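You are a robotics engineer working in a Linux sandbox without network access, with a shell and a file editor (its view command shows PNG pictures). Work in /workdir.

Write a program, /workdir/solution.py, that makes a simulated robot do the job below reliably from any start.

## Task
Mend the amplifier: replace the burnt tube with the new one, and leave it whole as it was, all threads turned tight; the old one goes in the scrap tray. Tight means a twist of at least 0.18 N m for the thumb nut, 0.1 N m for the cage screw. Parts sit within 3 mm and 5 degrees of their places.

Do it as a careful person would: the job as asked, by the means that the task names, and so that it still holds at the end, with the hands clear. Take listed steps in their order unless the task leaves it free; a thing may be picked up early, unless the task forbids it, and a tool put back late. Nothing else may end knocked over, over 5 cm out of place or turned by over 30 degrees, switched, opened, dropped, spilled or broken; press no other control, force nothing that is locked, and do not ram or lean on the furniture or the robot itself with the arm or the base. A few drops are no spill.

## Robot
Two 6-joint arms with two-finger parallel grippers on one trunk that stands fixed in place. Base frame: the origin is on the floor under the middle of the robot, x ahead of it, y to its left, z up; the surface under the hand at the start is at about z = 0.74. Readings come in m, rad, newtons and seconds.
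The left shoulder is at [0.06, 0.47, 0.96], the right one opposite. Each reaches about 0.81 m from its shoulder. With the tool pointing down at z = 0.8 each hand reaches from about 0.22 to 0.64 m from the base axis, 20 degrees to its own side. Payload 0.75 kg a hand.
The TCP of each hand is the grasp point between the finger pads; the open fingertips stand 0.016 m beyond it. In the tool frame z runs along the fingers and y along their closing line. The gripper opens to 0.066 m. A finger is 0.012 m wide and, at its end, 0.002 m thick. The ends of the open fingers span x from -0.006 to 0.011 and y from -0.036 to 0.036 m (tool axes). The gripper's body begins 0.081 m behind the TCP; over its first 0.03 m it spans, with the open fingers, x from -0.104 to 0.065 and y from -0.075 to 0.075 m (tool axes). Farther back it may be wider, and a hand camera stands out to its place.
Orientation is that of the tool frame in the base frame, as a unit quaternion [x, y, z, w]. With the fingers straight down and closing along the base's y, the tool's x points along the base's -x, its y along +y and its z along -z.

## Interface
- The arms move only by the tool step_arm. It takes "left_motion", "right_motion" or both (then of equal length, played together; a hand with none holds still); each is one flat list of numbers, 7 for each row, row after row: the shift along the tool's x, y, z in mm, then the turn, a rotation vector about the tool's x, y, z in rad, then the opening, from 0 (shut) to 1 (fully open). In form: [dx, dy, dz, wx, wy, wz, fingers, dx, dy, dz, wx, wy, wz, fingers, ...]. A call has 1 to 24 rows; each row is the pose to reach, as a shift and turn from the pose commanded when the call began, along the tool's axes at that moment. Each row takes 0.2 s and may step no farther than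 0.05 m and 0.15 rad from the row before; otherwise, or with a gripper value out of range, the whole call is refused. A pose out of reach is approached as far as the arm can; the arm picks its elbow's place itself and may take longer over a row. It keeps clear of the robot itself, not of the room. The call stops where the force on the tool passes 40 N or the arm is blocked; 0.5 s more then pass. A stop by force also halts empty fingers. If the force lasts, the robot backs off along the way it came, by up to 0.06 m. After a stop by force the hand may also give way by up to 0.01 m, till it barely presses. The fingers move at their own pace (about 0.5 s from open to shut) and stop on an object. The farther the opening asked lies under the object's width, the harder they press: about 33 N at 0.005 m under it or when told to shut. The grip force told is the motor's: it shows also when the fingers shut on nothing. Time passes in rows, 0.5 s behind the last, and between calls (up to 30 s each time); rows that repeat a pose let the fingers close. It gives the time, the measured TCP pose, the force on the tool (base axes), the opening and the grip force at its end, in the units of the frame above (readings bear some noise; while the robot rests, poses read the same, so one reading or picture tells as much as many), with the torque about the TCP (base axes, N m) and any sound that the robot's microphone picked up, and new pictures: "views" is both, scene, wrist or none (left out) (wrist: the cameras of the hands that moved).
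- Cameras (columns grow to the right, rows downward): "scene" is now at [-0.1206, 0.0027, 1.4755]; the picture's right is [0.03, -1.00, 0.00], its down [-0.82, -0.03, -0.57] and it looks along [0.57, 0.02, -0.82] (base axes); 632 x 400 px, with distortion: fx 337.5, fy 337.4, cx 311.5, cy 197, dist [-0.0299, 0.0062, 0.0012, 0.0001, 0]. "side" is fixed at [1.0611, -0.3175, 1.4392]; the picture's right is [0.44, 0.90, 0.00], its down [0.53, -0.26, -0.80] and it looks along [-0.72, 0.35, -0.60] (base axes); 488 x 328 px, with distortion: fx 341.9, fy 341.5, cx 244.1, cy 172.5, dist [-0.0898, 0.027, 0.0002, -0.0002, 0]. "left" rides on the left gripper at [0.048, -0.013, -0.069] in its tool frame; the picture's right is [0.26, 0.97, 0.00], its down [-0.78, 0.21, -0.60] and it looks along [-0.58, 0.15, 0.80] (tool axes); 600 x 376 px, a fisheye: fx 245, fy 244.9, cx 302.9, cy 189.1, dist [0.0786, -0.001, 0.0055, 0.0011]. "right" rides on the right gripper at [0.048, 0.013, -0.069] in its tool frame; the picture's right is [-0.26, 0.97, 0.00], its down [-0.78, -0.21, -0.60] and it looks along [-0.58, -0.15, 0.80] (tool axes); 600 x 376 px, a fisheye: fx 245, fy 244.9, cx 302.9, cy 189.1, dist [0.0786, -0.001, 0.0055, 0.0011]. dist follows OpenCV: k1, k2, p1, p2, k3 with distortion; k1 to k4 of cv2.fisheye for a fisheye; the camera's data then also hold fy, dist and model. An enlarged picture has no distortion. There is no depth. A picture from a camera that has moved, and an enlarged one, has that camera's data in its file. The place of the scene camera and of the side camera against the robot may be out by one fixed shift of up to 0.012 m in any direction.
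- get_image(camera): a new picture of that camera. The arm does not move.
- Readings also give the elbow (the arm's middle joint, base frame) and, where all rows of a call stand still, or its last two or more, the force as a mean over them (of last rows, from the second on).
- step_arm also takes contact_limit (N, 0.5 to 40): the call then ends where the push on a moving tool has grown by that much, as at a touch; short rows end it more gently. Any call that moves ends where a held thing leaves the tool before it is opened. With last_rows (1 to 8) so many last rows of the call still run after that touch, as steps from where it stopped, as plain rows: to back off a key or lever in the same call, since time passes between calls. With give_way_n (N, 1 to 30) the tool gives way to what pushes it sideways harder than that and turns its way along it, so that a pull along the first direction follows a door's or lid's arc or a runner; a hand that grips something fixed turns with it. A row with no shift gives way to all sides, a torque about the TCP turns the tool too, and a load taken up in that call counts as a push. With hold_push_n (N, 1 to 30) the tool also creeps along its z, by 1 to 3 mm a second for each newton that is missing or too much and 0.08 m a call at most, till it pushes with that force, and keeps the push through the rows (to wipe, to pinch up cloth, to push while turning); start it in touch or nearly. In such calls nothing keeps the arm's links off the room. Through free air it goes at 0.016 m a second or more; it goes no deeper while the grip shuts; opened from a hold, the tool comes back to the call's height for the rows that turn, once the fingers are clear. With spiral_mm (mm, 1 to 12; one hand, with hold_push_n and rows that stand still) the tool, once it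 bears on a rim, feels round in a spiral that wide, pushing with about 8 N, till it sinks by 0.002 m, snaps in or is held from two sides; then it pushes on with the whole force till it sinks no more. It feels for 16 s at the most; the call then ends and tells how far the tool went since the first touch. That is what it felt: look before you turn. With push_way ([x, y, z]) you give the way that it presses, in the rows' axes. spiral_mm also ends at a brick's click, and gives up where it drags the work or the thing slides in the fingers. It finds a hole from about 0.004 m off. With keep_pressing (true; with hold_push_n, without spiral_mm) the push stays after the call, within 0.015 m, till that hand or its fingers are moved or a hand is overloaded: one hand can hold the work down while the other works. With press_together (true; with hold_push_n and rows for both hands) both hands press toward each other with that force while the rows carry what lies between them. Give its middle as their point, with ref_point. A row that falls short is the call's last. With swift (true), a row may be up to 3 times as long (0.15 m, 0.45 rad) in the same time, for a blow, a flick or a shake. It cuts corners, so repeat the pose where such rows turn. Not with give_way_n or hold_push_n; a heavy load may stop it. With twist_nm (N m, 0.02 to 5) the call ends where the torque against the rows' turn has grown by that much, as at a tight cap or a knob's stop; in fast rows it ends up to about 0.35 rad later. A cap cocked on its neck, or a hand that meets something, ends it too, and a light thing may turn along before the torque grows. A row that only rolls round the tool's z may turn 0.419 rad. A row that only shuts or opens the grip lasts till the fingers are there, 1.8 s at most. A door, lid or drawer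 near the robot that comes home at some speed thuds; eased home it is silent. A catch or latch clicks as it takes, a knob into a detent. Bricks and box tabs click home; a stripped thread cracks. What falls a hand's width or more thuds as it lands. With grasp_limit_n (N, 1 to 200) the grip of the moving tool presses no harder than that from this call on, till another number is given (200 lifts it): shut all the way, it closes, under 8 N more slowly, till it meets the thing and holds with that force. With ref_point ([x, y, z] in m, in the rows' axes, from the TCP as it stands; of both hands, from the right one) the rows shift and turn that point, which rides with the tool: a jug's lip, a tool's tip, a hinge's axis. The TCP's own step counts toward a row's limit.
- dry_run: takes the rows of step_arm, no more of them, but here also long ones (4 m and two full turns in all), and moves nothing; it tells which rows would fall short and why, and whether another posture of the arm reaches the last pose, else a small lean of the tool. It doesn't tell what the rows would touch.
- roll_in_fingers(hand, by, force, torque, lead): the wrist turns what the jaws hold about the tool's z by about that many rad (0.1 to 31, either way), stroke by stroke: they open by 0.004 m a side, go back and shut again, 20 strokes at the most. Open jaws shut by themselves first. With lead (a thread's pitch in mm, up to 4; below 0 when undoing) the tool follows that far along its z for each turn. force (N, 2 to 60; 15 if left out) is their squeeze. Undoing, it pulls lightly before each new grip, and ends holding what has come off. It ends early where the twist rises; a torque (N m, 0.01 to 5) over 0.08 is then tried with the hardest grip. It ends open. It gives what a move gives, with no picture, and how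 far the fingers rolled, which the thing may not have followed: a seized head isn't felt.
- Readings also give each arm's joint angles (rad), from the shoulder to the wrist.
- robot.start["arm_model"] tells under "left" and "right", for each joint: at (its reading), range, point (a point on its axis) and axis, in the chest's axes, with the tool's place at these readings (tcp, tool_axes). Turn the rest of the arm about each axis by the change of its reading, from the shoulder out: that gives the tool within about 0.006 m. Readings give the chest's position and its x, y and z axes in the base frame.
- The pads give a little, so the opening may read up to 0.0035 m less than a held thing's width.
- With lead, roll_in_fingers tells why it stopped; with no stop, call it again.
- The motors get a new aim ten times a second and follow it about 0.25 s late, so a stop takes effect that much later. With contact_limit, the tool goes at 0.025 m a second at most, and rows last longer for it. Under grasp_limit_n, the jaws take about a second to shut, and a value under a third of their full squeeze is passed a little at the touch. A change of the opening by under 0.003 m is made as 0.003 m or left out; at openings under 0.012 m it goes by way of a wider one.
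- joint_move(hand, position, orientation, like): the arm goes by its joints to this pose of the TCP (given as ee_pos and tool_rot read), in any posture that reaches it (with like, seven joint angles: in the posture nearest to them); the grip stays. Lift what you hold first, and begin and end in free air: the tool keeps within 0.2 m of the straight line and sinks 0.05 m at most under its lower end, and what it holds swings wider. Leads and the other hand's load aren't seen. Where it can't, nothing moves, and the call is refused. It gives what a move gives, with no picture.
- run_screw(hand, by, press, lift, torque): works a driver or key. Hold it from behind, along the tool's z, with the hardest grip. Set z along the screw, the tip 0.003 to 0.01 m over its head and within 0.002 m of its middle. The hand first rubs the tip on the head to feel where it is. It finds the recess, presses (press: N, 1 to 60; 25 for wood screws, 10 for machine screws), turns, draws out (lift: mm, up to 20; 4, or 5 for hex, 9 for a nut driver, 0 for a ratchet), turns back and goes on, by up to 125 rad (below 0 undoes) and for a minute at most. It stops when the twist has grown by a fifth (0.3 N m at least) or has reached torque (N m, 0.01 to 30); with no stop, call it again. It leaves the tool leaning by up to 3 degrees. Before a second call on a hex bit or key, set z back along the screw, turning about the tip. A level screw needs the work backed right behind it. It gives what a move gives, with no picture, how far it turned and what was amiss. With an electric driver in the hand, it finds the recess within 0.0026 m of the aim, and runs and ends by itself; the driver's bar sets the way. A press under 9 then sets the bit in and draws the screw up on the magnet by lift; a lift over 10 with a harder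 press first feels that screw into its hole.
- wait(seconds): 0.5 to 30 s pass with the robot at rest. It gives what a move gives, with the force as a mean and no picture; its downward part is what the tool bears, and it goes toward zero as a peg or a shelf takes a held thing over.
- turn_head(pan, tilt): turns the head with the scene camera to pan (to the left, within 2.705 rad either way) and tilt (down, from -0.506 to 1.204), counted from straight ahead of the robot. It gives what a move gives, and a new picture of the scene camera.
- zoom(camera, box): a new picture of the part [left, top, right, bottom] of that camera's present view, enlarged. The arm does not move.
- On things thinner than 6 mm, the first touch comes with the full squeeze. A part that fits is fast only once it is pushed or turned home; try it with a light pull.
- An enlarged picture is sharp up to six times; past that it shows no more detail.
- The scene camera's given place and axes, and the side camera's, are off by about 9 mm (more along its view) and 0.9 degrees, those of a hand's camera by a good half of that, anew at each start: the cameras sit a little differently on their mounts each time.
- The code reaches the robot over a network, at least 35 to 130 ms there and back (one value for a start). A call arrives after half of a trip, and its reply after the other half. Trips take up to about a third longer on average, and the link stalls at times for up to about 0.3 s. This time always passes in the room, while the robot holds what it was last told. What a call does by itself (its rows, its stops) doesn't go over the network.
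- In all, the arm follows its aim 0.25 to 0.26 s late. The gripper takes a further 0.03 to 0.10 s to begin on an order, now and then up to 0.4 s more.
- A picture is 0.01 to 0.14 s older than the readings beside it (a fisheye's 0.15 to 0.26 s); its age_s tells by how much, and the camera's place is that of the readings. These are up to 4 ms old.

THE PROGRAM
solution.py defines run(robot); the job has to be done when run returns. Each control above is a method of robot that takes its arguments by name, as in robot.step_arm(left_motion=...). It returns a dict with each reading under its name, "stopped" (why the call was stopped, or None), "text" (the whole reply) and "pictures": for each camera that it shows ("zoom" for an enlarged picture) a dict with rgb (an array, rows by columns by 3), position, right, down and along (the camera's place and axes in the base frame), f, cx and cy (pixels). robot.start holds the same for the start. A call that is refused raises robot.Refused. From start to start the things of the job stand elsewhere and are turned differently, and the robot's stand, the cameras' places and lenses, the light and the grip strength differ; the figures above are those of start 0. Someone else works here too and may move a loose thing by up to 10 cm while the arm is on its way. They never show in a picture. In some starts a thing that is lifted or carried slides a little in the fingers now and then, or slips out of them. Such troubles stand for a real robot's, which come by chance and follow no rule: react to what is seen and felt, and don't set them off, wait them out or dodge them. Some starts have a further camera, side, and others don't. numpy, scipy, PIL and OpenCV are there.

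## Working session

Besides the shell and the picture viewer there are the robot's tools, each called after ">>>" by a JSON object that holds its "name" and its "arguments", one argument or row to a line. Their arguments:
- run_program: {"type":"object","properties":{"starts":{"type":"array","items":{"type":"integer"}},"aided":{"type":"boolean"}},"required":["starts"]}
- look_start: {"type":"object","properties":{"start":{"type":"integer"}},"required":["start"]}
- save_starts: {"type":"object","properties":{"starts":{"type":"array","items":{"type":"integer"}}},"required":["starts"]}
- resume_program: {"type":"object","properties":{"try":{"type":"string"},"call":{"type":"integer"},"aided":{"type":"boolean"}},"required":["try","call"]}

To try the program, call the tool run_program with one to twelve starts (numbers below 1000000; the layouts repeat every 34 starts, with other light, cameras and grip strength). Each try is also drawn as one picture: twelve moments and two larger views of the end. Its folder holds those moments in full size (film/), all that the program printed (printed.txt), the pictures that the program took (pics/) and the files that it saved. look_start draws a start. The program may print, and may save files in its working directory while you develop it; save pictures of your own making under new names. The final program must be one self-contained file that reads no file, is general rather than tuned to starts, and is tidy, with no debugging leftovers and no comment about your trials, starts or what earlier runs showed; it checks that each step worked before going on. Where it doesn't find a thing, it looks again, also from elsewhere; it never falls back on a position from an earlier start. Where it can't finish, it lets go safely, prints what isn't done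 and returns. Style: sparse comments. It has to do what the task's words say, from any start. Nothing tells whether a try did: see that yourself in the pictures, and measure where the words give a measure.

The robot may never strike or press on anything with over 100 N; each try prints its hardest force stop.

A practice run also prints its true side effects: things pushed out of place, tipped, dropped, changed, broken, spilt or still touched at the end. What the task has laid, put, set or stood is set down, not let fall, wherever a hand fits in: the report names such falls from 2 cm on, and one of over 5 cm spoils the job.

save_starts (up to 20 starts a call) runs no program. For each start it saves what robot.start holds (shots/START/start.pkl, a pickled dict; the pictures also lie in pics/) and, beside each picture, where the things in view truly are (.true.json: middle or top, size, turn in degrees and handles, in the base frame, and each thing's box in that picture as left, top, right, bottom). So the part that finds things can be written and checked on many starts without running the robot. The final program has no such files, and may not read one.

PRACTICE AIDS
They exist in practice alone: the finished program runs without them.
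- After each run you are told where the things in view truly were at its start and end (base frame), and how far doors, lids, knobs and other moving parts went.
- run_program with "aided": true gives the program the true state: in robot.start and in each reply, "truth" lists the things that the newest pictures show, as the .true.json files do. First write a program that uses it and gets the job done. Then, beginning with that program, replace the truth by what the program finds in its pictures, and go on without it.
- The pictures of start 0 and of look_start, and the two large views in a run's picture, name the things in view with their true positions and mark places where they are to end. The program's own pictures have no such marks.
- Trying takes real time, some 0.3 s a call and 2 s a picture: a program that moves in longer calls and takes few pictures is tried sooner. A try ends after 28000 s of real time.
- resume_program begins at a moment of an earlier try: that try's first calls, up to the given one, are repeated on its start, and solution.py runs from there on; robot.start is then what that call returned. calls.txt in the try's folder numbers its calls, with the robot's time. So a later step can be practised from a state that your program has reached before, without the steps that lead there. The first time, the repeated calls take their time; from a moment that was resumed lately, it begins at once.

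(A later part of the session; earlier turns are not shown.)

```bash
cd /workdir; sed -n 290,655p src/g_job.py
```

```text
                    if room > 0.004 and pose[2, 2] < -0.6:
                        ways.append((0.002 * abs(turn) + 0.004 * abs(lean) + 0.012 * odd - min(room, 0.02), pose))
            pose = self.first_possible(arm, ways)
            self.grasp(arm, pose, spun(found, pose[:3, 1]) if part is NUT else found, part.grip, 0.026 if part is CAGE else 0.018)
            del self.parked[part]
            if self.usual(part):
                return
            self.park(part)
        raise Trouble(f'the {part.name} cannot be taken up')

    def in_hand(self, part, guess, *ranges):
        """How the left camera sees the part that its hand holds; a wider range has to fit clearly better."""
        arm = self.left
        view = self.cell.zoom(arm, (arm.pose @ guess)[:3, 3], 0.032 if part is NUT else 0.06)
        fits = [fit(part.shape, arm.pose @ guess, [view], *limits, 0.3) for limits in ranges]
        pose, merit = fits[int(np.argmax([merit - 0.04 * k for k, (_, merit) in enumerate(fits)]))]
        return inv(arm.pose) @ pose, merit

    def pull_off_stud(self, part, pose):
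        """Lift a gripped part straight off the stud, noting how it sat; tells whether it came."""
        arm = self.left
        arm.held, start = inv(arm.pose) @ pose, arm.pose
        if self.cell.fallen is None:
            self.grips[part] = shift(*-inv(arm.held)[:2, 3], 0) @ inv(arm.held)
            self.homes[part] = pose, arm.held, *self.in_hand(part, arm.held, ((2, 2, 1), (0, 0, 2 * (part is BAR))))
        arm.go(moved(start, Z * 0.016), step=0.004, hold=1)
        if (arm.pose - start)[2, 3] < 0.006 or not arm.holds(part.grip):
            return False
        arm.go(arm.raised(start, 0.045), step=0.008)
        return True

    def put_over_stud(self, part, entry):
        """Fetch a part and bring it down over the stud, which it meets at a height."""
        arm, (home, held, first, clear) = self.left, self.homes[part]
        self.obtain(part)
        arm.held[1, 3] = held[1, 3]
        arm.travel(arm.raised(home @ inv(arm.held), 0.045), HIGH - 0.02, step=0.02, hold=1)
        for _ in range(4):
            seen, merit = self.in_hand(part, arm.held @ inv(held) @ first, ((4, 1, 1), (0, 0, 0)), ((6, 1, 10), (0, 10, 0)))
            if merit > 0.6 * clear:
                arm.held = held @ inv(first) @ seen
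            height = self.insert(arm, home @ inv(arm.held), arm.held[:3, 3], entry)
            if height < 0.003 and norm((arm.pose @ arm.held - home)[:2, 3]) < 0.007:
                return
            arm.go(arm.raised(arm.pose, 0.03), step=0.008, hold=1)
        raise Trouble(f'the {part.name} does not go over the stud')

    def insert(self, arm, pose, point, entry, depth=0.0):
        """Lower a held part past an entry, feeling round if it rests there; tells how high it has stayed."""
        arm.hover(moved(pose, Z * (entry + 0.006)), point=point, within=1.0 * MM, upright=0.25)
        first = max(entry - 0.008, depth)
        if arm.lower(moved(pose, Z * first), 0.002, point) + first < entry - 0.004:
            return arm.lower(moved(pose, Z * depth), 0.004, point) + depth
        arm.feel_in()
        return arm.height(point) - apply(pose, point)[2]

    # ------------------------------------------------------------ the cage

    def front_view(self, cage):
        corners = apply(self.head_error @ cage, [(x, y, z) for x in (-0.126, 0.126) for y, z in ((-0.051, -0.124), (-0.051, 0), (0.03, 0))])
        return self.cell.zoom(None, corners, 0.04 if self.holes is None else 0.025).without(self.head_error)

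    def end_view(self, cage):
        arm = self.right
        pose = arm.leaned(self.amp[arm] @ END_VIEW, 0.5)
        if norm((pose - arm.pose)[:3, 3]) > 0.04:
            arm.set_grip(OPEN)
            arm.travel(pose, HIGH + 0.03, hold=2)
        corners = apply(cage, [(x, y, z) for y in (-0.051, 0.051) for x, z in ((0.126, -0.124), (0.126, 0), (-0.126, 0))])
        return self.cell.zoom(arm, corners, 0.02).without(self.end_error)

    def note_seat(self):
        """Learn where the head's and the right hand's camera see the seated cage and its screws."""
        amp = self.amp[self.left]
        self.rest(self.left)
        view = self.end_view(amp)
        cage = fit(cage_frame_shape, self.amp[self.right], [view], (7, 7, 7), (2, 1, 2), 0.6)[0]
        self.end_error = fit(cage_face_shape, cage, [view], (2, 2, 2), (1, 1, 1), 0.3)[0] @ inv(amp)
        self.rest(self.right)
        for _ in range(2):
            view = self.front_view(amp)
            cage = seated_cage(view)
            heads, merits = screw_heads(cage, view)
            note('seat', merits, gap(amp, cage) * 1000)
            if min(merits) < 0.5:
                raise Trouble('the head camera does not make out the cage')
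            self.head_error, self.holes = self.head_error @ cage @ inv(amp), apply(amp @ inv(cage), heads)

    def see_cage(self, closely=True):
        """Correct the held cage's place in the fingers from its front and, for depth, from its end."""
        arm = self.left
        cage = arm.pose @ arm.held
        views = ([self.end_view(cage)] if closely else []) + [self.front_view(cage)]
        cage, merit = held_cage(cage, views[-1])
        if closely:
            cage = fit(cage_frame_shape, cage, views, (2, 7, 7), (2.5, 1, 1.5), 0.6)[0]
            cage = fit(cage_face_shape, cage, views, (2, 2, 2), (1, 1, 1), 0.3)[0]
        if merit > 0.95:
            arm.held = inv(arm.pose) @ cage
        self.front, self.heads = views[-1], screw_heads(arm.pose @ arm.held, views[-1])[0]
        note('heads', round(merit, 2), ((self.heads - self.holes) @ self.amp[arm][:3, :3] * 1000).round(1).tolist(), np.degrees(gap(cage, self.amp[arm])[3:]).round(1))
        return arm.pose @ arm.held

    def lift_cage(self):
        arm, amp = self.left, self.amp[self.left]
        self.rest(self.right)
        grips = [shift(0, 0, 0.022) @ frame(rot(-Y * lean) @ DOWN) for lean in np.arange(0, 0.85, 0.02)]
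        self.grips[CAGE] = next((g for g in grips if arm.bend(moved(amp @ g, Z * 0.145)) > 0.75), grips[-1])
        self.grasp(arm, amp @ self.grips[CAGE], amp, CAGE.grip, 0.026, 0.024, 2 * MM)
        seated, arm.load = arm.pose, Z * 3.0
        arm.go(moved(seated, Z * 0.018), step=0.004, hold=1)
        rises = apply(self.see_cage(False), [post[:3, 3] for post in POSTS])[:, 2] - amp[2, 3]
        note('rises', rises * 1000)
        if rises.min() < 0.009:
            arm.go(seated, step=0.004)
            arm.let_go(CAGE.grip + 0.02)
            for post in np.flatnonzero(rises < 0.009):
                self.undo_screw(post, 1.0)
            raise Trouble('the cage was held down')
        arm.go(*[moved(seated, Z * up - 0.004 * amp[:3, 1]) for up in (0.04, 0.145)], step=0.012)

    def screws_enter(self, goal):
        """Lower the cage till its screws' tips are in the posts; if one misses and tips over, lift it off again."""
        arm, hanging = self.left, [(self.front, head) for head in self.heads]
        for up in (0.009, 0.0075, 0.006, 0.0045, 0.002):
            arm.lower(moved(goal, Z * up), point=arm.held[:3, 3])
            self.see_cage()
            note('tipped', [tipped(before, (self.front, head)) for before, head in zip(hanging, self.heads)])
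            if any(tipped(before, (self.front, head)) for before, head in zip(hanging, self.heads)):
                break
            if (self.heads - self.holes)[:, 2].max() < 0.0075:
                return True
        arm.go(moved(arm.pose, Z * 0.012), step=0.004)
        self.see_cage()
        # A screw that has caught in its thread holds the cage down.
        return (self.heads - self.holes)[:, 2].min() < 0.008

    def line_up_cage(self):
        """Lower the cage in steps till its screws have entered their posts; tells the hand's pose at the seat."""
        arm, amp = self.left, self.amp[self.left]
        self.see_cage()
        goal = amp @ inv(arm.held)
        for attempt in range(12):
            arm.hover(moved(goal, Z * 0.022), point=arm.held[:3, 3], within=1.0 * MM, upright=0.25)
            for up, within in ((0.017, 2.0), (0.0125, 1.0)):
                arm.lower(moved(goal, Z * up), point=arm.held[:3, 3])
                tilt = gap(self.see_cage(), amp)[3:5]
                off = self.holes - self.heads
                if off[:, 2].max() > -0.0065:
                    return goal
                if max(norm(off[:, :2]).max(), 0.11 * norm(tilt)) > (within + 0.1 * attempt) * MM:
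                    yaw = (off[1] - off[0]) @ amp[:3, 1] / (2 * SCREW_SPAN)
                    goal = nudged(goal @ arm.held, 0.7 * np.r_[off.mean(0) + Z * up, tilt, yaw]) @ inv(arm.held)
                    break
            else:
                if self.screws_enter(goal):
                    break
        return goal

    def cage_on(self):
        arm, amp = self.left, self.amp[self.left]
        self.rest(self.right)
        self.obtain(CAGE)
        over = lambda up: amp @ shift(0, -0.0045, up) @ inv(arm.held)
        arm.load, top = Z * 3.0, over(0.145)
        arm.go(arm.raised(arm.pose, (top - arm.pose)[2, 3]), step=0.02)
        arm.go(arm.raised(moved(top, (arm.pose - top)[:3, 3] * [0.4, 0.4, 0]), 0), top, step=0.02, hold=2)
        self.see_cage(False)
        arm.bias = np.zeros(3)
        arm.go(over(0.145), over(0.035), step=0.012, hold=2)
        goal = self.line_up_cage()
        for attempt in range(6):
            if attempt % 3 == 2:
                arm.feel_in()
            else:
                arm.lower(goal, 0.004, arm.held[:3, 3])
            if (self.see_cage() - amp)[2, 3] < 0.003:
                arm.let_go(CAGE.grip + 0.02)
                return self.rest(self.right)
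            if attempt % 3 != 1:
                arm.go(amp @ shift(0, 0, 0.008) @ inv(arm.held), step=0.003, hold=1)
                goal = amp @ inv(arm.held)
        raise Trouble('the cage does not go down on its pins')

    # ------------------------------------------------------------ the nut and the bar

    def lift_nut(self):
        arm, amp = self.left, self.amp[self.left]
        arm.set_grip(0.045)
        rise = self.threads[NUT].rise if NUT in self.threads else 0.0
        nut = self.look_round(arm, nut_shape, amp @ STUD @ shift(0, 0, rise), 16, 0.016)
        if nut is None:
            raise Trouble('the thumb nut is not in sight')
        self.deck = moved(amp, (self.tight.setdefault(NUT, nut) - amp @ STUD)[:3, 3] * [1, 1, 0])
        thread = self.threads[NUT] = Thread(arm, (self.deck @ STUD)[:3, 3], NUT.grip, 0.016, rise)
        arm.set_grip(thread.opening)
        arm.hover(thread.pose(arm.q[5], 0.02 + rise), within=1.5 * MM)
        thread.undo(TURNS + 0.3 - rise / PITCH)
        for _ in range(4):
            thread.take(0.0, 0.003)
            if self.pull_off_stud(NUT, flat_pose(*thread.seat + Z * thread.rise, heading(-arm.pose[:, 0]))):
                return
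            thread.undo(1)
        raise Trouble('the thumb nut does not come off')

    def nut_on(self):
        self.put_over_stud(NUT, 0.008)
        self.left.set_grip(self.threads[NUT].opening)

    def do_nut(self):
        arm, thread = self.left, self.threads[NUT]
        arm.set_grip(thread.opening)
        if arm.height() > thread.seat[2] + 0.02:
            arm.travel(thread.pose(0, 0.03), HIGH)
        thread.do_up(0.2)
        self.check_rise(thread, nut_shape, self.tight[NUT], 0.0)

    def bar_grip(self):
        grips = [shift(0, 0, -0.010) @ frame(rot(-Y * lean) @ DOWN) @ shift(-2 * MM, 0, -TIP) for lean in np.arange(0, 0.6, 0.02)]
        return next((g for g in grips if self.left.bend(moved(self.deck @ STUD @ g, Z * 0.045)) > 0.5), grips[-1])

    def lift_bar(self):
        arm, bar = self.left, self.deck @ STUD
        self.grasp(arm, bar @ self.bar_grip(), bar, BAR.grip, 0.014, 0.012)
        if not self.pull_off_stud(BAR, bar):
            arm.let_go(BAR.grip + 0.012)
            raise Trouble('the retainer bar does not come off')

    def bar_on(self):
        self.put_over_stud(BAR, 0.017)
        self.left.let_go(BAR.grip + 0.012)

    # ------------------------------------------------------------ the tubes

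    def tube_tops(self):
        """How light it is at the top of each socket's tube."""
        views = self.look_about(self.left, (self.deck @ STUD)[:3, 3], 0.945)
        cap = np.vstack([ring(13 * np.sin(a), 61 + 13 * np.cos(a))[:, :3] for a in (0.2, 0.4, 0.6)])
        return [np.median([view.sample(view.grey, view.project(apply(self.deck @ socket, cap))) for view in views]) for socket in SOCKETS]

    def find_burnt(self):
        """The burnt tube is the one whose mirror top has gone white."""
        light = self.tube_tops()
        note('light', light)
        self.burnt, self.white, self.part = int(np.argmax(light)), max(light), None

    def seat_room(self, grip):
        """The room round the left hand at a pose on the socket's tube; none if it cannot get there."""
        socket = self.deck @ SOCKETS[self.burnt]
        others = amp_boxes(self.deck) + [box(self.deck @ SOCKETS[1 - self.burnt], (28, 28, 76), (0, 0, 38))]
        pose = socket @ grip
        return clearance(apply(pose, hand_points(GLASS + 0.012)), others) * all(self.left.reaches(moved(pose, Z * up), 0.15) for up in (0, 0.05))

    def seat_grip(self):
        return max((frame(rot(Z * turn)) @ END_GRIP for turn in np.arange(0, 2 * np.pi, np.pi / 8)), key=self.seat_room)

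    def pull_tube(self):
        arm, socket = self.left, self.deck @ SOCKETS[self.burnt]
        self.grasp(arm, socket @ self.seat_grip(), socket, GLASS, 0.034, 0.012)
        start = arm.pose
        for force in (8, 14, 20, 26, 32):
            arm.push(-force, hold=1)
            if (arm.pose - start)[2, 3] > 0.005:
                break
        else:
            arm.push(0)
            arm.let_go(GLASS + 0.012)
            raise Trouble('the tube does not come out')
        self.plugged = False
        arm.go(arm.raised(start, 0.06), step=0.012)

    def present(self, arm):
        """Carry the held tube to where it changes hands."""
        pose = MEETING @ inv(spun(arm.held, -X if arm is self.left else Z))
        arm.travel(pose, 1.02, step=0.02, hold=1)

    def see_tube(self, shape, guess, views, shifts, turns, grain=0.3):
        """A fit whose y is toward the first camera; the tube keeps the roll of the guess."""
        start = spun(guess, views[0].eye - guess[:3, 3])
        # The discs inside the glass look like the rim of the base, so the search sets out from several heights.
        fits = [fit(shape, start @ shift(0, 0, up * MM), views, (*shifts[:2], 3), turns, grain) for up in np.arange(2 - shifts[2], shifts[2], 4)]
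        pose, merit = max(fits, key=lambda found: found[1] - 4 * abs((inv(start) @ found[0])[1, 3]))
        return spun(pose, guess[:3, 1]), merit

    def side_view(self, tube):
        return self.cell.zoom(self.right, apply(tube, Z * 0.016), 0.05)

    def take_by_base(self):
        """The right hand takes hold of the tube that the left one presents."""
        arm, giver = self.right, self.left
        tube, views = giver.pose @ giver.held, []
        grip = lambda back: spun(tube, MEETING[:3, 1]) @ SIDE_GRIP @ shift(0, 0, -back)
        arm.set_grip(OPEN)
        for back, reach in ((0.075, 14), (0.04, 4)):
            arm.travel(grip(back), 1.03 if norm((grip(back) - arm.pose)[:3, 3]) > 0.08 else 0, hold=2)
            views.append(self.side_view(tube))
            tube, merit = self.see_tube(tube_foot_shape, tube, views[::-1], (reach, reach / 2, reach), (0, reach / 2, 0))
        if merit < 0.25:
            raise Trouble('the tube is not in the left hand')
        arm.go(grip(0), step=0.015)
        arm.hover(grip(0), within=1.2 * MM)
        arm.set_grip(0)
        if not arm.holds(BASE):
            raise Trouble('the right hand did not get hold')
        arm.held = inv(arm.pose) @ tube
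        arm.held[1, 3] = 0

    def withdraw(self, arm, back=0.05):
        arm.set_grip(OPEN)
        arm.go(arm.pose @ shift(0, 0, -back), step=0.015, hold=1)

    def hand_to_right(self):
        self.present(self.left)
        self.take_by_base()
        self.withdraw(self.left)
        self.rest(self.left)

    def bring_down(self, spots, boxes, width):
        """Lower the right hand's tube till it lies at one of some level poses."""
        arm, hand, ways = self.right, hand_points(width + 0.01), []
        held = spun(arm.held, Z) @ shift(0, 0, 0.03)
        for spot in spots:
            for pitch in np.radians([0, -12, 12, -24, 24]):
                for roll in np.radians(range(-45, 46, 15)):
                    pose = spot @ frame(rot(Y * (1.62 + pitch)) @ rot(Z * (roll - np.pi / 2))) @ inv(held)
                    points = apply(pose, np.vstack([apply(arm.held, TUBE_POINTS), hand]))
                    up = spot[2, 3] - points[:, 2].min()
                    ways.append((up + 0.004 * abs(roll) - 2 * min(clearance(points + Z * up, boxes), 0.01), moved(pose, Z * up)))
        pose = self.first_possible(arm, ways)
        arm.travel(arm.raised(pose, 0.05), HIGH, step=0.02)
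        arm.hover(moved(pose, Z * 0.036), within=2.5 * MM)
        if arm.lower(pose, 0.003) > 0.012:
            arm.go(arm.raised(pose, 0.06))
            raise Trouble('something is in the way of the tube')

    def lay_down(self, width):
        """Lay the right hand's tube on bare table."""
        arm = self.right
        spots = sorted(self.tables[arm].free_spots(90, 60, np.arange(8) * np.pi / 4, 0.02),
                       key=lambda spot: 0.3 * norm(spot[0][:2, 3] - (0.36, -0.34)) - min(spot[1], 0.05))
        self.bring_down([spot for spot, _ in spots[:24]], self.obstacles(arm), width)
        arm.let_go(width + 0.01, 0.05)

    def first_possible(self, arm, ways):
        """Of some costs and poses near the table, the cheapest pose that the hand can take."""
        asked = 0
        for _, pose in sorted(ways, key=lambda way: way[0]):
            if asked < 60 and all(arm.reaches(moved(pose, Z * up)) for up in (0, 0.05)):
                asked += 1
                if arm.allowed(pose):
                    return pose
        raise Trouble(f'the {arm.side} hand cannot get there')

    def locate_tray(self):
        """The tray as it stands now, seen past the tube in the right hand."""
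        arm = self.right
        see = lambda views: find_tray(self.table_in(arm, views, TABLE + 0.032), views)
        tray, merit = see(self.views[arm])
        if merit > 0.35:
            yaw = heading(tray[:3, 3] - arm.chain.points[1]) - np.pi / 2
            arm.travel(arm.leaned(frame(down(yaw), tray[:3, 3] + Z * 0.21) @ shift(0.01, -0.14, 0)), HIGH, hold=2)
            tray, merit = see([self.cell.look(arm)])
        if merit < 0.45:
            tray, merit = see(self.survey(arm))
        if merit < 0.35:
            raise Trouble('the scrap tray is not in sight')
```

```bash
cd /workdir; cat src/b_arm.py
```

```text
# ---------------------------------------------------------------- arms

JOINTS = [0, 1, 3, 4, 5, 6]
BAND = np.array([2.2, 15.5, 6.5, 2.0, 3.0, 2.5]) * MM       # half the dead band of each joint, rad
STIFFNESS = np.array([52.0, 125.0, 220.0, 20.0, 55.0, 10.0])  # N m per rad


class Chain:
    """Kinematics of one arm."""

    def __init__(self, start, side):
        model = start['arm_model'][side]
        chest = frame(np.array(start['chest axes']).T, start['chest position'])
        self.zero = np.array(model['at'])[JOINTS]
        self.points = apply(chest, np.array(model['point'])[JOINTS])
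        self.axes = unit(np.array(model['axis'])[JOINTS] @ chest[:3, :3].T)
        self.tool = chest @ frame(square_up(np.array(model['tool_axes']).T), model['tcp'])
        self.low, self.high = np.array(model['range'])[JOINTS].T
        upper, fore = self.points[2] - self.points[1], self.points[4] - self.points[2]
        self.straight = self.zero[2] - swing(upper, fore) @ self.axes[2]
        self.spin = np.sign(self.axes[5] @ self.tool[:3, 2])

    def links(self, q):
        M, points, axes = np.eye(4), [], []
        for point, axis, turn in zip(self.points, self.axes, q - self.zero):
            points.append(apply(M, point))
            axes.append(M[:3, :3] @ axis)
            M = M @ about(point, axis * turn)
        return M @ self.tool, np.array(points), np.array(axes)

    def forward(self, q):
        return self.links(q)[0]

    def jacobian(self, q):
        M, points, axes = self.links(q)
        return M, np.vstack([np.cross(axes, M[:3, 3] - points).T, axes.T])

    def solve(self, pose, q):
        q = np.array(q, float)
        for _ in range(40):
            M, J = self.jacobian(q)
            error = gap(M, pose)
            if np.abs(error).max() < 1e-6:
                return q
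            step = np.linalg.solve(J.T @ J + 1e-6 * np.eye(6), J.T @ error)
            q += step / max(1, np.abs(step).max() / 0.3)
            q[2] = max(q[2], self.straight + 0.02)
        return None

    def guess(self, pose):
        """Joints for a pose, elbow up and wrist bent down; None if out of reach."""
        _, points, _ = self.links(self.zero)
        wrist = apply(pose, apply(inv(self.tool), points[4]))
        q = np.array([self.zero[0], 0.3, 1.2, 0.0, 1.4, 0.0])
        q[0] += wrap(heading(wrist - points[1]) - heading(points[4] - points[1])) * self.axes[0, 2]
        M = self.forward(q)
        tilt = rot(swing(M[:3, 2], pose[:3, 2])) @ M[:3, :3]
        q[5] = rotvec(pose[:3, :3] @ tilt.T) @ pose[:3, 2] * self.spin
        q = self.solve(pose, q)
        if q is not None:
            q[5] = wrap(q[5])
        return q

    def margin(self, q):
        if q is None:
            return -1.0
        return min((q - self.low).min(), (self.high - q).min(), q[2] - self.straight - 0.12, q[4] - 0.2)


class Arm:
    """One arm. Joint values are those that are read; poses are true ones."""

    def __init__(self, cell, side):
        self.cell, self.side = cell, side
        self.sign = 1 if side == 'left' else -1
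        self.chain = Chain(cell.robot.start, side)
        self.errors = np.zeros(12)
        self.grip, self.held = 1.0, None
        self.load, self.bias, self.lead = np.zeros(3), np.zeros(3), np.zeros(6)
        self.read(cell.robot.start)
        self.aim, self.adrift = self.q.copy(), True
        self.lens = View(cell.robot.start['pictures'][side])
        self.eye = inv(self.chain.tool) @ self.lens.told

    def read(self, reply):
        get = lambda name: np.array(reply[f'{self.side}_{name}'], float)
        q = get('joint angles')[JOINTS]
        M, J = self.chain.jacobian(q)
        told = frame(Rotation.from_quat(get('tool_rot')).as_matrix(), get('ee_pos'))
        weight = np.array([1 / 0.0001] * 3 + [1 / 0.0007] * 3)
        A = np.vstack([J * weight[:, None], np.eye(6) / 0.0008])
        self.q = q + np.linalg.lstsq(A, np.r_[gap(M, told) * weight, np.zeros(6)], rcond=None)[0]
        self.width, self.squeeze = float(get('gripper_width')), float(get('grip_force'))
        self.force, self.moment = get('ft_force'), get('moment')

    def pose_at(self, q):
        return self.chain.forward(q + self.errors[:6])

    @property
    def pose(self):
        return self.pose_at(self.q)

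    @property
    def mount(self):
        return self.eye @ frame(rot(self.errors[9:]), self.errors[6:9])

    def camera_pose(self, view):
        correction = self.pose_at(view.joints) @ inv(self.chain.forward(view.joints))
        return correction @ view.told @ frame(rot(self.errors[9:]), self.errors[6:9])

    def joints_for(self, pose, near=None):
        q = self.chain.guess(pose) if near is None else self.chain.solve(pose, near + self.errors[:6])
        return None if q is None else q - self.errors[:6]

    def reaches(self, pose, margin=0.1):
        return self.chain.margin(self.joints_for(pose)) > margin

    def bend(self, pose):
        """How far the elbow is from straight at a pose."""
        q = self.joints_for(pose)
        return 0.0 if q is None else q[2] - self.chain.straight

    def allowed(self, pose):
        """Whether the robot lets the hand down to a pose, or would meet itself there."""
        high, low = (self.joints_for(M) for M in (self.raised(pose, 0.15), moved(pose, (-0.004, 0, -0.008))))
        if high is None or low is None:
            return False
        path = [*np.linspace(self.aim, high, 9)[1:], *np.linspace(high, low, 4)[1:]]
        rows = np.reshape(self.rows(path, 0.8), (-1, 7))
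        for before, row in zip(rows, rows[1:]):
            row[3:6] = min(row[3:6], row[3:6] - 2 * np.pi * unit(row[3:6]), key=lambda turn: norm(turn - before[3:6]))
        return 'would meet' not in self.cell.call('dry_run', **{f'{self.side}_motion': rows.ravel().tolist()})['text']

    def leaned(self, pose, bend=0.36):
        """The pose, leaning about its fingertips as little as brings it into reach."""
        tips = apply(pose, TIPS)
        away = np.cross(-Z, unit((tips - self.chain.points[1]) * [1, 1, 0]))
        works = lambda lean: self.bend(about(tips, away * lean) @ pose) > bend
        low, high = 0.0, 0.0 if works(0) else 1.0
        while high - low > 0.003:
            low, high = (low, (low + high) / 2) if works((low + high) / 2) else ((low + high) / 2, high)
        return about(tips, away * high) @ pose

    def raised(self, pose, height):
        return self.leaned(moved(pose, Z * height), 0.22)

    def over(self, tips, roll):
        """An upright hand with its fingertips at a point and its last joint at roll."""
        return self.rolled(self.leaned(frame(DOWN, tips + TIPS), 0.55), roll)

    def rolled(self, pose, roll):
        """The pose turned about its z so that the last joint stands at roll."""
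        q = self.joints_for(pose)
        if q is None:
            raise Trouble(f'the {self.side} hand cannot reach {pose[:3, 3].round(3)}')
        return self.pose_at(np.r_[q[:5], roll])

    def rolling(self, aim, to, step=0.41):
        return [np.r_[aim[:5], t] for t in np.linspace(aim[5], to, int(abs(to - aim[5]) / step) + 2)[1:]]

    def three_rolls(self):
        """Rolls that show a thing from all sides, the nearest first."""
        return np.array([2.1, 0, -2.1]) * (1 if self.q[5] > 0 else -1)

    def roll(self, to, step=0.41, **options):
        self.cell.play({self: self.rolling(self.aim, to, step)}, **options)

    def rows(self, aims, grips):
        back, out = inv(self.chain.forward(self.aim)), []
        for q, grip in zip(aims, np.broadcast_to(grips, len(aims))):
            M = back @ self.chain.forward(q)
            out += [*(M[:3, 3] / MM), *rotvec(M[:3, :3]), grip]
        return [float(v) for v in out]

    def sag(self, q, load=None, point=(0, 0, 0)):
        """How far the aim lies off the joints at rest while the tool exerts a force."""
        M, points, axes = self.chain.links(q + self.errors[:6])
        hand = (points[4] + M[:3, 3]) / 2
        lever = lambda j, at: np.cross(at - points[j], -Z) @ axes[j]
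        sag = -np.array([0, 0.033 * (lever(1, points[2]) + lever(1, hand)), 0.02 * lever(2, hand),
                         0.06 * lever(3, hand), 0.03 * lever(4, hand), 0])
        load = self.load if load is None else self.load + load
        return sag + np.cross(axes, apply(M, point) - points) @ load / STIFFNESS

    def led(self, path):
        """Aims that lead the joints along a path through their friction."""
        aims, last, lead = [], self.q, np.clip(self.aim - self.q - self.sag(self.q), -BAND, BAND)
        for q in path:
            lead = np.clip(lead + 4 * (q - last), -BAND, BAND)
            aims.append(q + self.sag(q) + lead)
            last = q
        return aims

    def need(self, pose):
        q = self.joints_for(pose)
        if self.chain.margin(q) < 0:
            raise Trouble(f'the {self.side} hand cannot reach {pose[:3, 3].round(3)}')
        return q

    def above(self, pose, height, point=TIPS):
        """The pose with a point of the tool raised, leaning a little so that shoulder and elbow both rise."""
        q, goal = self.need(pose), apply(pose, point) + Z * height
        tangent = unit(np.cross(Z, goal - self.chain.points[1]))
        axes = np.array([Z, np.cross(tangent, Z)])
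        q[2] = max(q[2] - 1.5 * height, min(q[2], self.chain.straight + 0.2))
        for _ in range(4):
            M, J = self.chain.jacobian(q + self.errors[:6])
            J[:3] += np.cross(J[3:].T, M[:3, :3] @ point).T
            error = np.r_[goal - apply(M, point), axes @ gap(M, pose)[3:]]
            q[[0, 1, 3, 4, 5]] += np.linalg.solve(np.vstack([J[:3], axes @ J[3:]])[:, [0, 1, 3, 4, 5]], error)
        return self.pose_at(q)

    def aim_for(self, pose):
        q = self.need(moved(pose, self.bias))
        return q + self.sag(q) + self.lead

    def place(self, pose, point=TIPS, height=0.014):
        """Come down to a pose from a little way up, each joint from a fixed side, and learn from the miss."""
        if self.adrift:
            self.go(self.above(self.pose, height, point))
            self.cell.anchor(self, self.q + self.sag(self.q))
        run = self.need(self.above(pose, height, point)) - self.need(pose)
        J = self.chain.jacobian(self.q)[1]
        run[[0, 3]] += np.where(np.abs(run[[0, 3]]) < 0.004, [0.005, -0.005 * np.sign(J[:3, 0] @ J[:3, 3])], 0)
        self.lead = np.clip(-4 * run, -BAND, BAND)
        goal = self.aim_for(pose)
        start = goal + run - 2 * self.lead
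        path = self.between(self.aim, np.r_[start[:5], self.aim[5]])
        path += [path[-1]] + self.rolling(path[-1], start[5])
        self.drive(path + self.between(start, goal, 0.02), hold=1)
        miss = apply(pose, point) - apply(self.pose, point)
        if not self.adrift:
            self.bias = np.clip(self.bias + miss * np.interp(np.abs(miss), [0.5 * MM, 2 * MM], [0.4, 0.9]), -0.015, 0.015)
        return miss

    def hover(self, pose, height=0.0, point=TIPS, within=0.9 * MM, upright=0.6):
        """Place the hand till the miss is small; upright is the weight of a miss in height."""
        last = 0.0
        for _ in range(7):
            miss = self.place(self.above(pose, height, point), point)
            rests = max(miss[2], last) < -MM and abs(miss[2] - last) < 0.3 * MM
            if rests or norm(miss * [1, 1, upright]) < within:
                return
            last = miss[2]

    def lower(self, pose, beyond=0.0, point=TIPS, step=3 * MM):
        """Go on down from a hover, aiming beyond a pose; tells how far above the pose the hand has stayed."""
        self.drive(self.between(self.aim, self.aim_for(self.above(pose, -beyond, point)), step), hold=1)
        return self.height(point) - apply(pose, point)[2]

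    def feel_in(self, force=8):
        """Press down and feel round in a spiral till the held thing sinks."""
        self.cell.play({self: [self.aim] * 2}, hold_push_n=force, spiral_mm=4, push_way=(-self.pose[2, :3]).tolist())
        self.aim, self.adrift = self.q.copy(), True

    def height(self, point=TIPS):
        return apply(self.pose, point)[2]

    def bear(self, force, point=TIPS):
        """The aim at which the hand stays where it is and pushes down with a force (up, below zero)."""
        way = -np.sign(self.chain.jacobian(self.q)[1][2]) * [0, 1, 1, 0, 0, 0]
        return self.q + self.sag(self.q, -Z * force, point) + way * BAND * np.clip(force / 2, -1, 1)

    def push(self, force, point=TIPS, hold=0):
        self.cell.play({self: self.between(self.aim, self.bear(force, point), 0.008, 0.04)}, hold=hold)

    def route(self, *poses, step=0.03, turn=0.12):
        path, last = [], self.q
        for pose in poses:
            q = self.need(pose)
            path += self.between(last, q, step, turn)
            last = q
        path = self.led(path)
        return self.between(self.aim, path[0], 0.035, 0.13) + path[1:]

    def drive(self, path, hold=0):
        """Play aims that have to be followed to their end."""
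        for _ in range(5):
            row = self.cell.play({self: path}, hold)
            if not self.cell.cut:
                return
            # Near full stretch the joints' friction alone can read as a blow.
            if self.q[2] - self.chain.straight > 0.75:
                break
            rest = path[min(row, len(path)) - 1:]
            path = self.between(self.aim, rest[0]) + rest[1:]
        raise Trouble(self.cell.cut)

    def go(self, *poses, step=0.03, hold=0):
        self.drive(self.route(*poses, step=step), hold)

    def travel(self, pose, over, step=0.03, hold=0):
        """Up, across with the fingertips no lower than over, and down."""
        stops = [self.raised(M, over - apply(M, TIPS)[2]) for M in (self.pose, pose) if apply(M, TIPS)[2] < over - 0.003]
        if self.adrift:
            if self.height() < over - 0.003:
                self.go(stops.pop(0), step=step)
            self.cell.anchor(self, self.q + self.sag(self.q))
        if norm((pose - self.pose)[:3, 3]) > 0.1:
            self.bias = np.zeros(3)
        self.go(*stops, pose, step=step, hold=hold)

    def set_grip(self, width):
        self.grip = float(np.clip(width / OPEN, 0, 1))
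        if width:
            self.load, self.held = np.zeros(3), None
        self.cell.play({self: [self.aim]})

    def let_go(self, opening, height=0.04):
        self.set_grip(opening)
        self.go(self.above(self.pose, height), step=0.012)

    def holds(self, width):
        """Whether the fingers are shut on something of about that width."""
        return self.squeeze > 5 and width - 4 * MM < self.width < width + 2 * MM

    def between(self, a, b, step=0.03, turn=0.12):
        """Joint values along the straight line from joints a to joints b."""
        A, B = self.chain.forward(a), self.chain.forward(b)
        count = max(norm(B[:3, 3] - A[:3, 3]) / step, np.abs(b - a).max() / turn, 1)
        while True:
            path, last = [], A
            for t in np.linspace(0, 1, int(np.ceil(count)) + 1)[1:]:
                q = a + (b - a) * t
                line = frame(self.chain.forward(q)[:3, :3], A[:3, 3] + (B[:3, 3] - A[:3, 3]) * t)
                exact = self.chain.solve(line, q)
                path.append(exact if self.chain.margin(exact) > 0 else q)
            poses = [A] + [self.chain.forward(q) for q in path]
            steps = np.array([gap(P, Q) for P, Q in zip(poses, poses[1:])])
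            if norm(steps[:, :3]).max() < 0.04 and norm(steps[:, 3:]).max() < 0.135:
                return path
            count *= 1.25


class Cell:
    """The robot: both arms and the head camera."""

    def __init__(self, robot):
        self.robot, self.cut, self.snapped, self.fallen = robot, '', False, None
        self.arms = self.left, self.right = Arm(self, 'left'), Arm(self, 'right')
        self.head = View(robot.start['pictures']['scene'])

    def call(self, name, **arguments):
        reply = getattr(self.robot, name)(**arguments)
        if 'left_ee_pos' in reply:
            self.snapped |= any(line.startswith('heard') and 'snap' in line for line in reply['text'].splitlines())
            for arm in self.arms:
                arm.read(reply)
        return reply

    def play(self, paths, hold=0, **options):
        """Send joint aims to one or both arms; tells the number of the last row that was begun."""
        length = max(len(p) for p in paths.values()) + hold
        paths = {arm: list(p) + [p[-1]] * (length - len(p)) for arm, p in paths.items()}
        for i in range(0, length, 24):
            rows = {f'{arm.side}_motion': arm.rows(p[i:i + 24], arm.grip) for arm, p in paths.items()}
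            reply = self.call('step_arm', **rows, **options)
            self.cut = (reply['stopped'] or 'out of reach' * ('out of reach' in reply['text'])).split(';')[0]
            for arm, p in paths.items():
                arm.aim = arm.q.copy() if self.cut else p[i:i + 24][-1].copy()
                arm.adrift |= bool(self.cut)
            for arm in self.arms:
                if arm.held is not None and (arm.width < 0.004 or f'({arm.side} hand): the held thing left' in self.cut):
                    raise Lost(arm)
            if self.cut:
                return i + int(row[1] if (row := re.search(r'row (\d+)', self.cut)) else 1)
        return length

    def anchor(self, arm, q):
        """Give the arm an absolute aim, so that the aim is known again."""
        M = arm.chain.forward(q)
        self.call('joint_move', hand=arm.side, position=M[:3, 3].tolist(),
                  orientation=Rotation.from_matrix(M[:3, :3]).as_quat().tolist(), like=np.insert(q, 2, 0).tolist())
        arm.aim, arm.adrift = q.copy(), False

    def look(self, arm):
        view = View(self.call('get_image', camera=arm.side)['pictures'][arm.side], arm)
        view.tube = arm.held
        return view

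    def zoom(self, arm, points, radius=0.0):
        """An enlarged picture, by a hand or else by the head, that holds balls of a radius round the points."""
        lens, eye, camera = (arm.lens, arm.pose @ arm.mount, arm.side) if arm else (self.head, self.head.pose, 'scene')
        points = np.atleast_2d(points)[:, None] + radius * np.vstack([eye[:3, :2].T, -eye[:3, :2].T])
        uv = lens.lens(apply(inv(eye), points.reshape(-1, 3)))
        low, high = np.clip(uv.min(0), 0, lens.size - 30), np.clip(uv.max(0), 30, lens.size)
        high = np.maximum(high, low + 30)
        reply = self.call('zoom', camera=camera, box=[int(v) for v in (*low, *high)])
        return View(reply['pictures']['zoom'], arm)
```

```bash
cd /workdir; cat src/e_find.py src/d_parts.py
```

```text
# ---------------------------------------------------------------- maps of level planes

class Plan:
    """A square grid over a part of the table; rows run along x."""

    def __init__(self, xs, ys, pitch):
        self.origin, self.pitch = np.array([xs[0], ys[0]]), pitch
        self.xy = np.stack(np.meshgrid(np.arange(*xs, pitch), np.arange(*ys, pitch), indexing='ij'), -1)

    def points(self, z):
        return np.dstack([self.xy, np.full(self.xy.shape[:2], z)])

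    def paint(self, view, z, farthest=0.6):
        """The log colours that a view gives the plane at a height; NaN where it shows nothing."""
        points = self.points(z)
        uv, way = view.project(points), view.eye - points
        shown = view.inside(uv, 4) & (norm(way) < farthest) & (unit(way)[..., 2] > 0.45) & (view.sample(view.fingers, uv) == 0)
        colours = np.log(view.sample(view.rgb, uv).astype(np.float32) + 14)
        return np.where(shown[..., None], colours, np.float32('nan'))

    def at(self, image, points):
        index = (np.asarray(points)[..., :2] - self.origin) / self.pitch
        return ndimage.map_coordinates(image, np.moveaxis(index, -1, 0), order=1, mode='nearest')


def middle(stack, share=0.5):
    """A quantile over the first axis that leaves out NaN."""
    count = np.isfinite(stack).sum(0)
    return np.take_along_axis(np.sort(stack, 0), (share * np.maximum(count - 1, 0) + 0.5).astype(int)[None], 0)[0]


def find_cage(views, height, xs=(0.1, 0.72), ys=(-0.4, 0.62)):
    """The cage, by two light screw heads on a dark strap at a height; its y points away from the robot."""
    plan = Plan(xs, ys, 0.002)
    round_it = [(np.round(4.2 * np.cos(a)).astype(int), np.round(4.2 * np.sin(a)).astype(int)) for a in np.arange(8) * np.pi / 4]
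    greys = np.stack([plan.paint(view, height + 0.003, 0.45 if view.tool is not None else 1.0).mean(-1) for view in views])
    dots = [cv2.blur(g, (3, 3)) - np.max([np.roll(g, step, (0, 1)) for step in round_it], 0) for g in np.nan_to_num(greys, nan=9.0)]
    dots = np.where(np.isfinite(greys), np.clip(dots, 0, 0.3), np.nan)
    dot = np.nansum(dots, 0) / (np.isfinite(dots).sum(0) + 2)
    grey = np.nan_to_num(middle(greys), nan=5.0)
    peaks = np.argwhere(dot == ndimage.maximum_filter(dot, 9))
    peaks = peaks[np.argsort(-dot[tuple(peaks.T)])[:40]]
    best, pose = 0.0, None
    for i, a in enumerate(peaks):
        for b in peaks[:i]:
            A, B = plan.xy[tuple(a)], plan.xy[tuple(b)]
            strap = plan.at(grey, A + np.r_[0.07:0.25:0.02, 0.75:0.94:0.02][:, None] * (B - A))
            score = np.sqrt(dot[tuple(a)] * dot[tuple(b)]) / (1 + (strap.std() / 0.15) ** 2)
            if abs(norm(B - A) - 2 * SCREW_SPAN) < 0.007 + 0.004 * (len(views) == 1) and strap.mean() < np.median(grey) - 0.2 and score > best:
                best, pose = score, flat_pose(*(A + B) / 2, height, heading(B - A))
    if pose is not None and pose[:2, 1] @ pose[:2, 3] < 0:
        pose = pose @ frame(rot(Z * np.pi))
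    return pose, best


def screw_heads(cage, view):
    """Where the heads that lie on the cage's strap are, and the merits of their fits."""
    poses, merits = zip(*(fit(head_shape, cage @ post, [view], (3.5, 3.5, 0), grain=0.4) for post in POSTS))
    return np.array(poses)[:, :3, 3], merits


def tipped(before, after):
    """Whether a screw's head looks changed between two pairs of view and place; its recess, which spins, is left out."""
    grid = np.stack(np.meshgrid(*[np.arange(-10, 10.1, 0.25)] * 2, 3), -1)[:, :, 0] * MM
    old, new = (np.log(view.sample(view.grey, view.project(head + grid)) + 14) for view, head in (before, after))
    rim = np.float32(np.abs(norm(grid[..., :2]) - 5.05 * MM) < 1.85 * MM)
    return cv2.matchTemplate(new, old[12:-12, 12:-12], cv2.TM_CCOEFF_NORMED, mask=rim[12:-12, 12:-12].copy()).max() < 0.9


def seated_cage(view):
    """The cage on the amplifier in one picture of its front; the span of its screw heads tells the depth."""
    pose = find_cage([view], STRAP)[0]
    if pose is None:
        raise Trouble('the head camera does not make out the cage')
    for _ in range(2):
        heads = screw_heads(pose, view)[0]
        heads = view.eye + (heads - view.eye) * 2 * SCREW_SPAN / norm(heads[1] - heads[0])
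        pose = flat_pose(*heads.mean(0), heading(heads[1] - heads[0]))
    return fit(cage_face_shape, pose, [view], (2.5, 4, 4), (1.5, 1, 1), 0.4)[0]


def held_cage(guess, view):
    """The cage near a guess in a picture of its front, and how well its screw heads agree.

    Bars and rims repeat, so the bright heads tell which is which.
    """
    found = []
    for step in (0, 1, -1, 2, -2, 3, -3):
        pose = fit(cage_frame_shape, guess @ shift(0, 0, step * 0.008), [view], (14, 0, 6), (0, 6, 0), 0.7)[0]
        pose = fit(cage_face_shape, pose, [view], (BARS / 2, 0, 2), (0, 1, 0), 0.6)[0]
        found += [(sum(screw_heads(M, view)[1]), M) for M in (pose @ shift(k * BARS * MM, 0, 0) for k in range(-2, 3))]
        merit, best = max(found, key=lambda pair: pair[0] - 6 * norm((pair[1] - guess)[:3, 3]))
        if merit > 1.15:
            break
    return fit(cage_face_shape, best, [view], (2, 0, 2), (0.6, 1, 1), 0.4)[0], merit


class Table(Plan):
    """Brightness, redness and yellowness of a level plane in one camera, each against the bare table."""

    def __init__(self, views, amp, z=TABLE, tint=None):
        super().__init__((0.1, 0.76), (-0.66, 0.78), 0.003)
        self.z = z
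        u, v, _ = np.moveaxis(apply(inv(amp), self.points(z)), -1, 0)
        out = np.maximum(np.abs(u) - 0.14, np.abs(v - 0.036) - 0.095)
        self.amp = out < 0.004
        band = (out > 0.02) & (out < 0.3) & (v < 0.13) & (self.xy[..., 0] > 0.2)
        mix = np.array([[1 / 3, 1, 0], [1 / 3, -1, 1], [1 / 3, 0, -1]], np.float32)
        maps = np.stack([self.paint(view, z) @ mix for view in views])
        self.tint = np.nanmedian(maps[:, band, 1:], (0, 1)) if tint is None else tint
        maps[..., 1:] -= self.tint
        for colours in maps:
            plain = band & (norm(colours[..., 1:]) < 0.06)
            colours[..., 0] -= np.median(colours[plain, 0]) if plain.sum() > 200 else np.nan
        self.bright, self.red, self.yellow = np.moveaxis(middle(maps), -1, 0)

    @cached_property
    def tray(self):
        """The yellow tray with what lies in it."""
        return ndimage.binary_closing(ndimage.binary_opening(self.yellow > 0.4), np.ones((3, 3)), 8)

    @cached_property
    def room(self):
        """How far each spot is from the nearest one that is not bare table."""
        bare = (np.abs(self.bright + 0.07) < 0.37) & (self.red + self.yellow > -0.15) & (np.maximum(self.red, self.yellow) < 0.13)
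        return ndimage.distance_transform_edt(np.pad(ndimage.median_filter(bare, 5) & ~self.amp, 1))[1:-1, 1:-1] * self.pitch

    def free_spots(self, length, width, yaws, margin, step=5):
        """Poses at which an oblong (mm) lies on bare table, and the room that is left round it."""
        cover = np.stack(np.meshgrid(np.linspace(-length, length, 11), np.linspace(-width, width, 5), 0), -1).reshape(-1, 3) * MM / 2
        middles = self.points(self.z)[::step, ::step][self.room[::step, ::step] > width * MM / 2 + margin]
        for yaw in yaws:
            rooms = self.at(self.room, middles[:, None] + cover @ rot(Z * yaw).T).min(1)
            yield from ((flat_pose(*p, yaw), room) for p, room in zip(middles, rooms) if room > margin)

    def oblongs(self, inner, outer, length, width, count=4):
        """Where an oblong (mm) covers most of one map while a band round it covers most of another."""
        reach = int((np.hypot(length, width) / 2 + 14) * MM / self.pitch)
        grid = np.stack(np.mgrid[-reach:reach + 1, -reach:reach + 1], -1) * self.pitch / MM
        yaws, scores = np.arange(0, np.pi, np.pi / 36), []
        for yaw in yaws:
            out = np.max(np.abs(grid @ rot(Z * yaw)[:2, :2]) - [length / 2, width / 2], -1)
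            scores.append(np.prod([cv2.filter2D(image.astype(np.float32), -1, part / part.sum(), borderType=cv2.BORDER_CONSTANT)
                                   for image, part in ((inner, out <= 0), (outer, (out > 5) & (out < 14)))], 0))
        score, yaw, found = np.max(scores, 0), yaws[np.argmax(scores, 0)], []
        while len(found) < count and score.max() > 0.2:
            best = np.unravel_index(score.argmax(), score.shape)
            found.append(flat_pose(*self.xy[best], self.z, yaw[best]))
            score[norm(self.xy - self.xy[best]) < 0.4 * length * MM + 0.01] = 0
        return found


def sight(shape, pose, views, reach, top, grain=0.2):
    """Where a round part is: it is fitted in each view alone, and the rays through its top are crossed."""
    for within in (reach, 1.5):
        fits = [fit(shape, pose, [view], (within, within, 0), grain=grain) for view in views]
        merit = min(merit for _, merit in fits)
        eyes = np.array([view.eye for view in views])
        rays = unit(np.array([apply(M, Z * top * MM) for M, _ in fits]) - eyes)
        point = meet(eyes, rays)
        pose = moved(pose, point - apply(pose, Z * top * MM))
    return pose, merit * (norm(np.cross(point - eyes, rays)).max() < 2 * MM)


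def facing(views, point, count):
    """The nearest views that show a point."""
    shown = [v for v in views if v.inside(v.project(point), 30) and not v.hides(point[None])[0]]
    return sorted(shown, key=lambda v: norm(v.eye - point))[:count]


def find_tube(table, views, allowed):
    """A dark grey tube that lies on the table or stands in the block, and the merit of its fit."""
    dark = np.nan_to_num(-table.bright - 3 * (table.red + table.yellow), nan=1).clip(0, 1)
    wide = ndimage.minimum_filter(ndimage.uniform_filter(dark * ~table.amp, 3) > 0.5, 19)
    wide = ndimage.maximum_filter(wide, 21) | ndimage.binary_dilation(table.amp, iterations=4)
    guesses = [(M @ frame(rot(Z * turn) @ rot(Y * 1.66)) @ shift(0, 0, -0.033), (5, 8, 14), (18, 6, 0))
               for M in table.oblongs(dark * (allowed & ~wide), np.where(wide, 0.6, 1 - dark), 72, 22) for turn in (0, np.pi)]
    guesses += [(moved(M, Z * 0.004), (10, 10, 3), (0, 0, 0))
                for M in table.oblongs(table.yellow < 0.06, (table.yellow > 0.08) & (table.bright > 0), 24, 24, 2)]
    fits = [fit(tube_shape, fit(tube_shape, M, near, *limits, 1.4)[0], near, *np.multiply(limits, 0.6), 0.7)
            for M, *limits in guesses if len(near := facing(views, M[:3, 3], 4)) > 1]
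    # The screwdriver's handle is grey as well, but has orange ends.
    orange = lambda M: (table.at(np.nan_to_num(table.red), apply(M, np.outer(np.linspace(-0.012, 0.078, 30), Z))) > 0.3).sum() > 1
    return max((found for found in fits if not orange(found[0])), key=lambda found: found[1], default=(None, 0.0))


def find_tray(table, views):
    """The middle of the yellow tray's rim, and the merit of its fit."""
    yellow = table.yellow > 0.4
    fits = [fit(tray_shape, M, near, (14, 14, 0), (0, 0, 8), 0.7)
            for M in table.oblongs(yellow, ~yellow, 110, 140, 2) if (near := facing(views, M[:3, 3], 5))]
    return max(fits, key=lambda found: found[1], default=(None, 0.0))


# ---------------------------------------------------------------- the parts

TABLE = 0.74
STRAP = 0.92
SCREW_SPAN = 0.108
BARS = 11.3  # mm between the cage's bars

# Places in the amplifier's axes: the origin is on the cage's strap, x runs to the right and y to the back.
POSTS = [shift(side * SCREW_SPAN, 0, 0) for side in (-1, 1)]
STUD = shift(-0.024, 0, -0.035)
SOCKETS = [shift(x, 0, -0.108) for x in (-0.06, 0.012)]


def screw_shape(eye):
    """A screw's head, with its underside at z = 0."""
    return np.vstack([ring(4.1, 4.0), ring(5.5, 2.6, LIGHT, facing=eye)])


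def head_shape(eye):
    """The bright top of a screw's head, from afar."""
    return ring(5, 3, LIGHT)


def cage_shape(eye):
    """The top of the cage, with the strap at z = 0."""
    return np.vstack([edge((side * 45, s * 12, 0), (side * 124, s * 12, 0), count=18) for s in (1, -1) for side in (1, -1)]
                     + [oblong(252, 100, -2, count=30), oblong(77, 13, 29, count=12)]
                     + [ring(4.6, 3.5, LIGHT, (side * 108, 0), count=16) for side in (1, -1)])


def cage_face(eye):
    """Axes (along, out, up) and sizes of the cage's front or right end, whichever faces the eye."""
    return (np.array([Y, X, Z]), 51, 126) if eye[0] > -eye[1] else (np.array([X, -Y, Z]), 126, 51)


def cage_frame_shape(eye):
    """The rims and corners of a face of the cage, and its top."""
    axes, half, out = cage_face(eye)
    rims = [edge((4 - half, y, z) @ axes, (half - 4, y, z) @ axes, s * Z, DARK, 30) for y, z, s in ((out, -10, -1), (out, -124, -1), (out - 3, -112, 1))]
    corners = [edge((s * (half - 0.5), out - 1, -4) @ axes, (s * (half - 0.5), out - 1, -122) @ axes, s * axes[0], DARK, 24) for s in (1, -1)]
    strap = [edge((side * 55, s * 12, 0), (side * 124, s * 12, 0)) for s in (1, -1) for side in (1, -1)]
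    top = [edge((-120, s * 51, -2), (120, s * 51, -2), count=24) for s in (1, -1) if half < out]
    return np.vstack(rims + corners + strap + top)


def cage_face_shape(eye):
    axes, half, out = cage_face(eye)
    last = 9 if half > out else 3.5
    bars = [edge((x + s, out - 1.5, -16) @ axes, (x + s, out - 1.5, -104) @ axes, s * axes[0], DARK, 7)
            for x in np.arange(-last, last + 1) * BARS for s in (1, -1)]
    return np.vstack([cage_frame_shape(eye), *bars])


def nut_shape(eye):
    """The thumb nut, with its underside at z = 0."""
    return np.vstack([ring(13.3, 16, count=48), ring(3.3, 16, count=20)])


def bar_shape(eye):
    """The retainer bar, with its top at z = 0."""
    return np.vstack([oblong(106, 36, 0, RED, count=22), ring(11, 0, -RED, (36, 0)), ring(11, 0, -RED, (-36, 0)), ring(3, 0, -RED, count=14)])


def tube_shape(eye):
    """A tube along z, with the underside of its base at z = 0."""
    return np.vstack([walls(16.5, 1, 17, eye, DARK, 12), walls(13, 24, 61, eye, count=5), dome(13, 61, eye),
                      ring(16.5, 0, facing=None if eye[2] < 0 else eye), ring(16.5, 18, facing=eye)])


def tube_foot_shape(eye):
    """The part of a tube that shows while its top is gripped."""
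    return np.vstack([walls(16.5, 1, 17, eye, DARK, 14), walls(13, 22, 42, eye, count=14), walls(4, -13, -7, eye, DARK, 5),
                      ring(16.5, 0, DARK, facing=eye, count=44), ring(13, 18, facing=eye, count=36)])


def tube_key_shape(eye):
    """The base of a plugged tube, with the white key line on its front."""
    line = [edge((s * 1.6, -16.6, 2), (s * 1.6, -16.6, 16), s * X, LIGHT, 12) for s in (1, -1)]
    return np.vstack([walls(16.5, 2, 16, eye, DARK, 10), ring(16.5, 0, DARK, facing=eye, count=44), *line])


def tray_shape(eye):
    """The rim of the scrap tray."""
    return np.vstack([oblong(110, 140, 0, YELLOW, count=18), oblong(104, 134, 0, count=8)])


def amp_boxes(amp):
    return [box(amp, (280, 190, 56), (0, 36, -152)), box(amp, (250, 72, 80), (0, 90, -84)),
            box(amp, (10, 10, 104), (-24, 0, -72)), box(amp, (34, 34, 84), (66, 0, -82)),
            *[box(amp @ post, (14, 14, 122), (0, 0, -63)) for post in POSTS]]


@dataclass(frozen=True)
class Part:
    """A part that is taken off and parked."""
    name: str
    shape: object
    size: tuple       # mm
    origin: float     # height of its origin over its foot
    grip: float       # width between the fingers
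    margin: float     # bare table wanted round it
    distance: float   # distance wanted from other things
    merit: float      # the least merit of a true fit

    def boxes(self, pose):
        return [box(pose, self.size, (0, 0, self.size[2] / 2 - self.origin / MM))]


CAGE = Part('cage', cage_shape, (252, 102, 154), 0.124, 0.014, 0.045, 0.22, 0.33)
NUT = Part('thumb nut', nut_shape, (27, 27, 16), 0.0, 0.027, 0.05, 0.09, 0.42)
BAR = Part('retainer bar', bar_shape, (106, 36, 12), 0.012, 0.037, 0.04, 0.08, 0.27)
```

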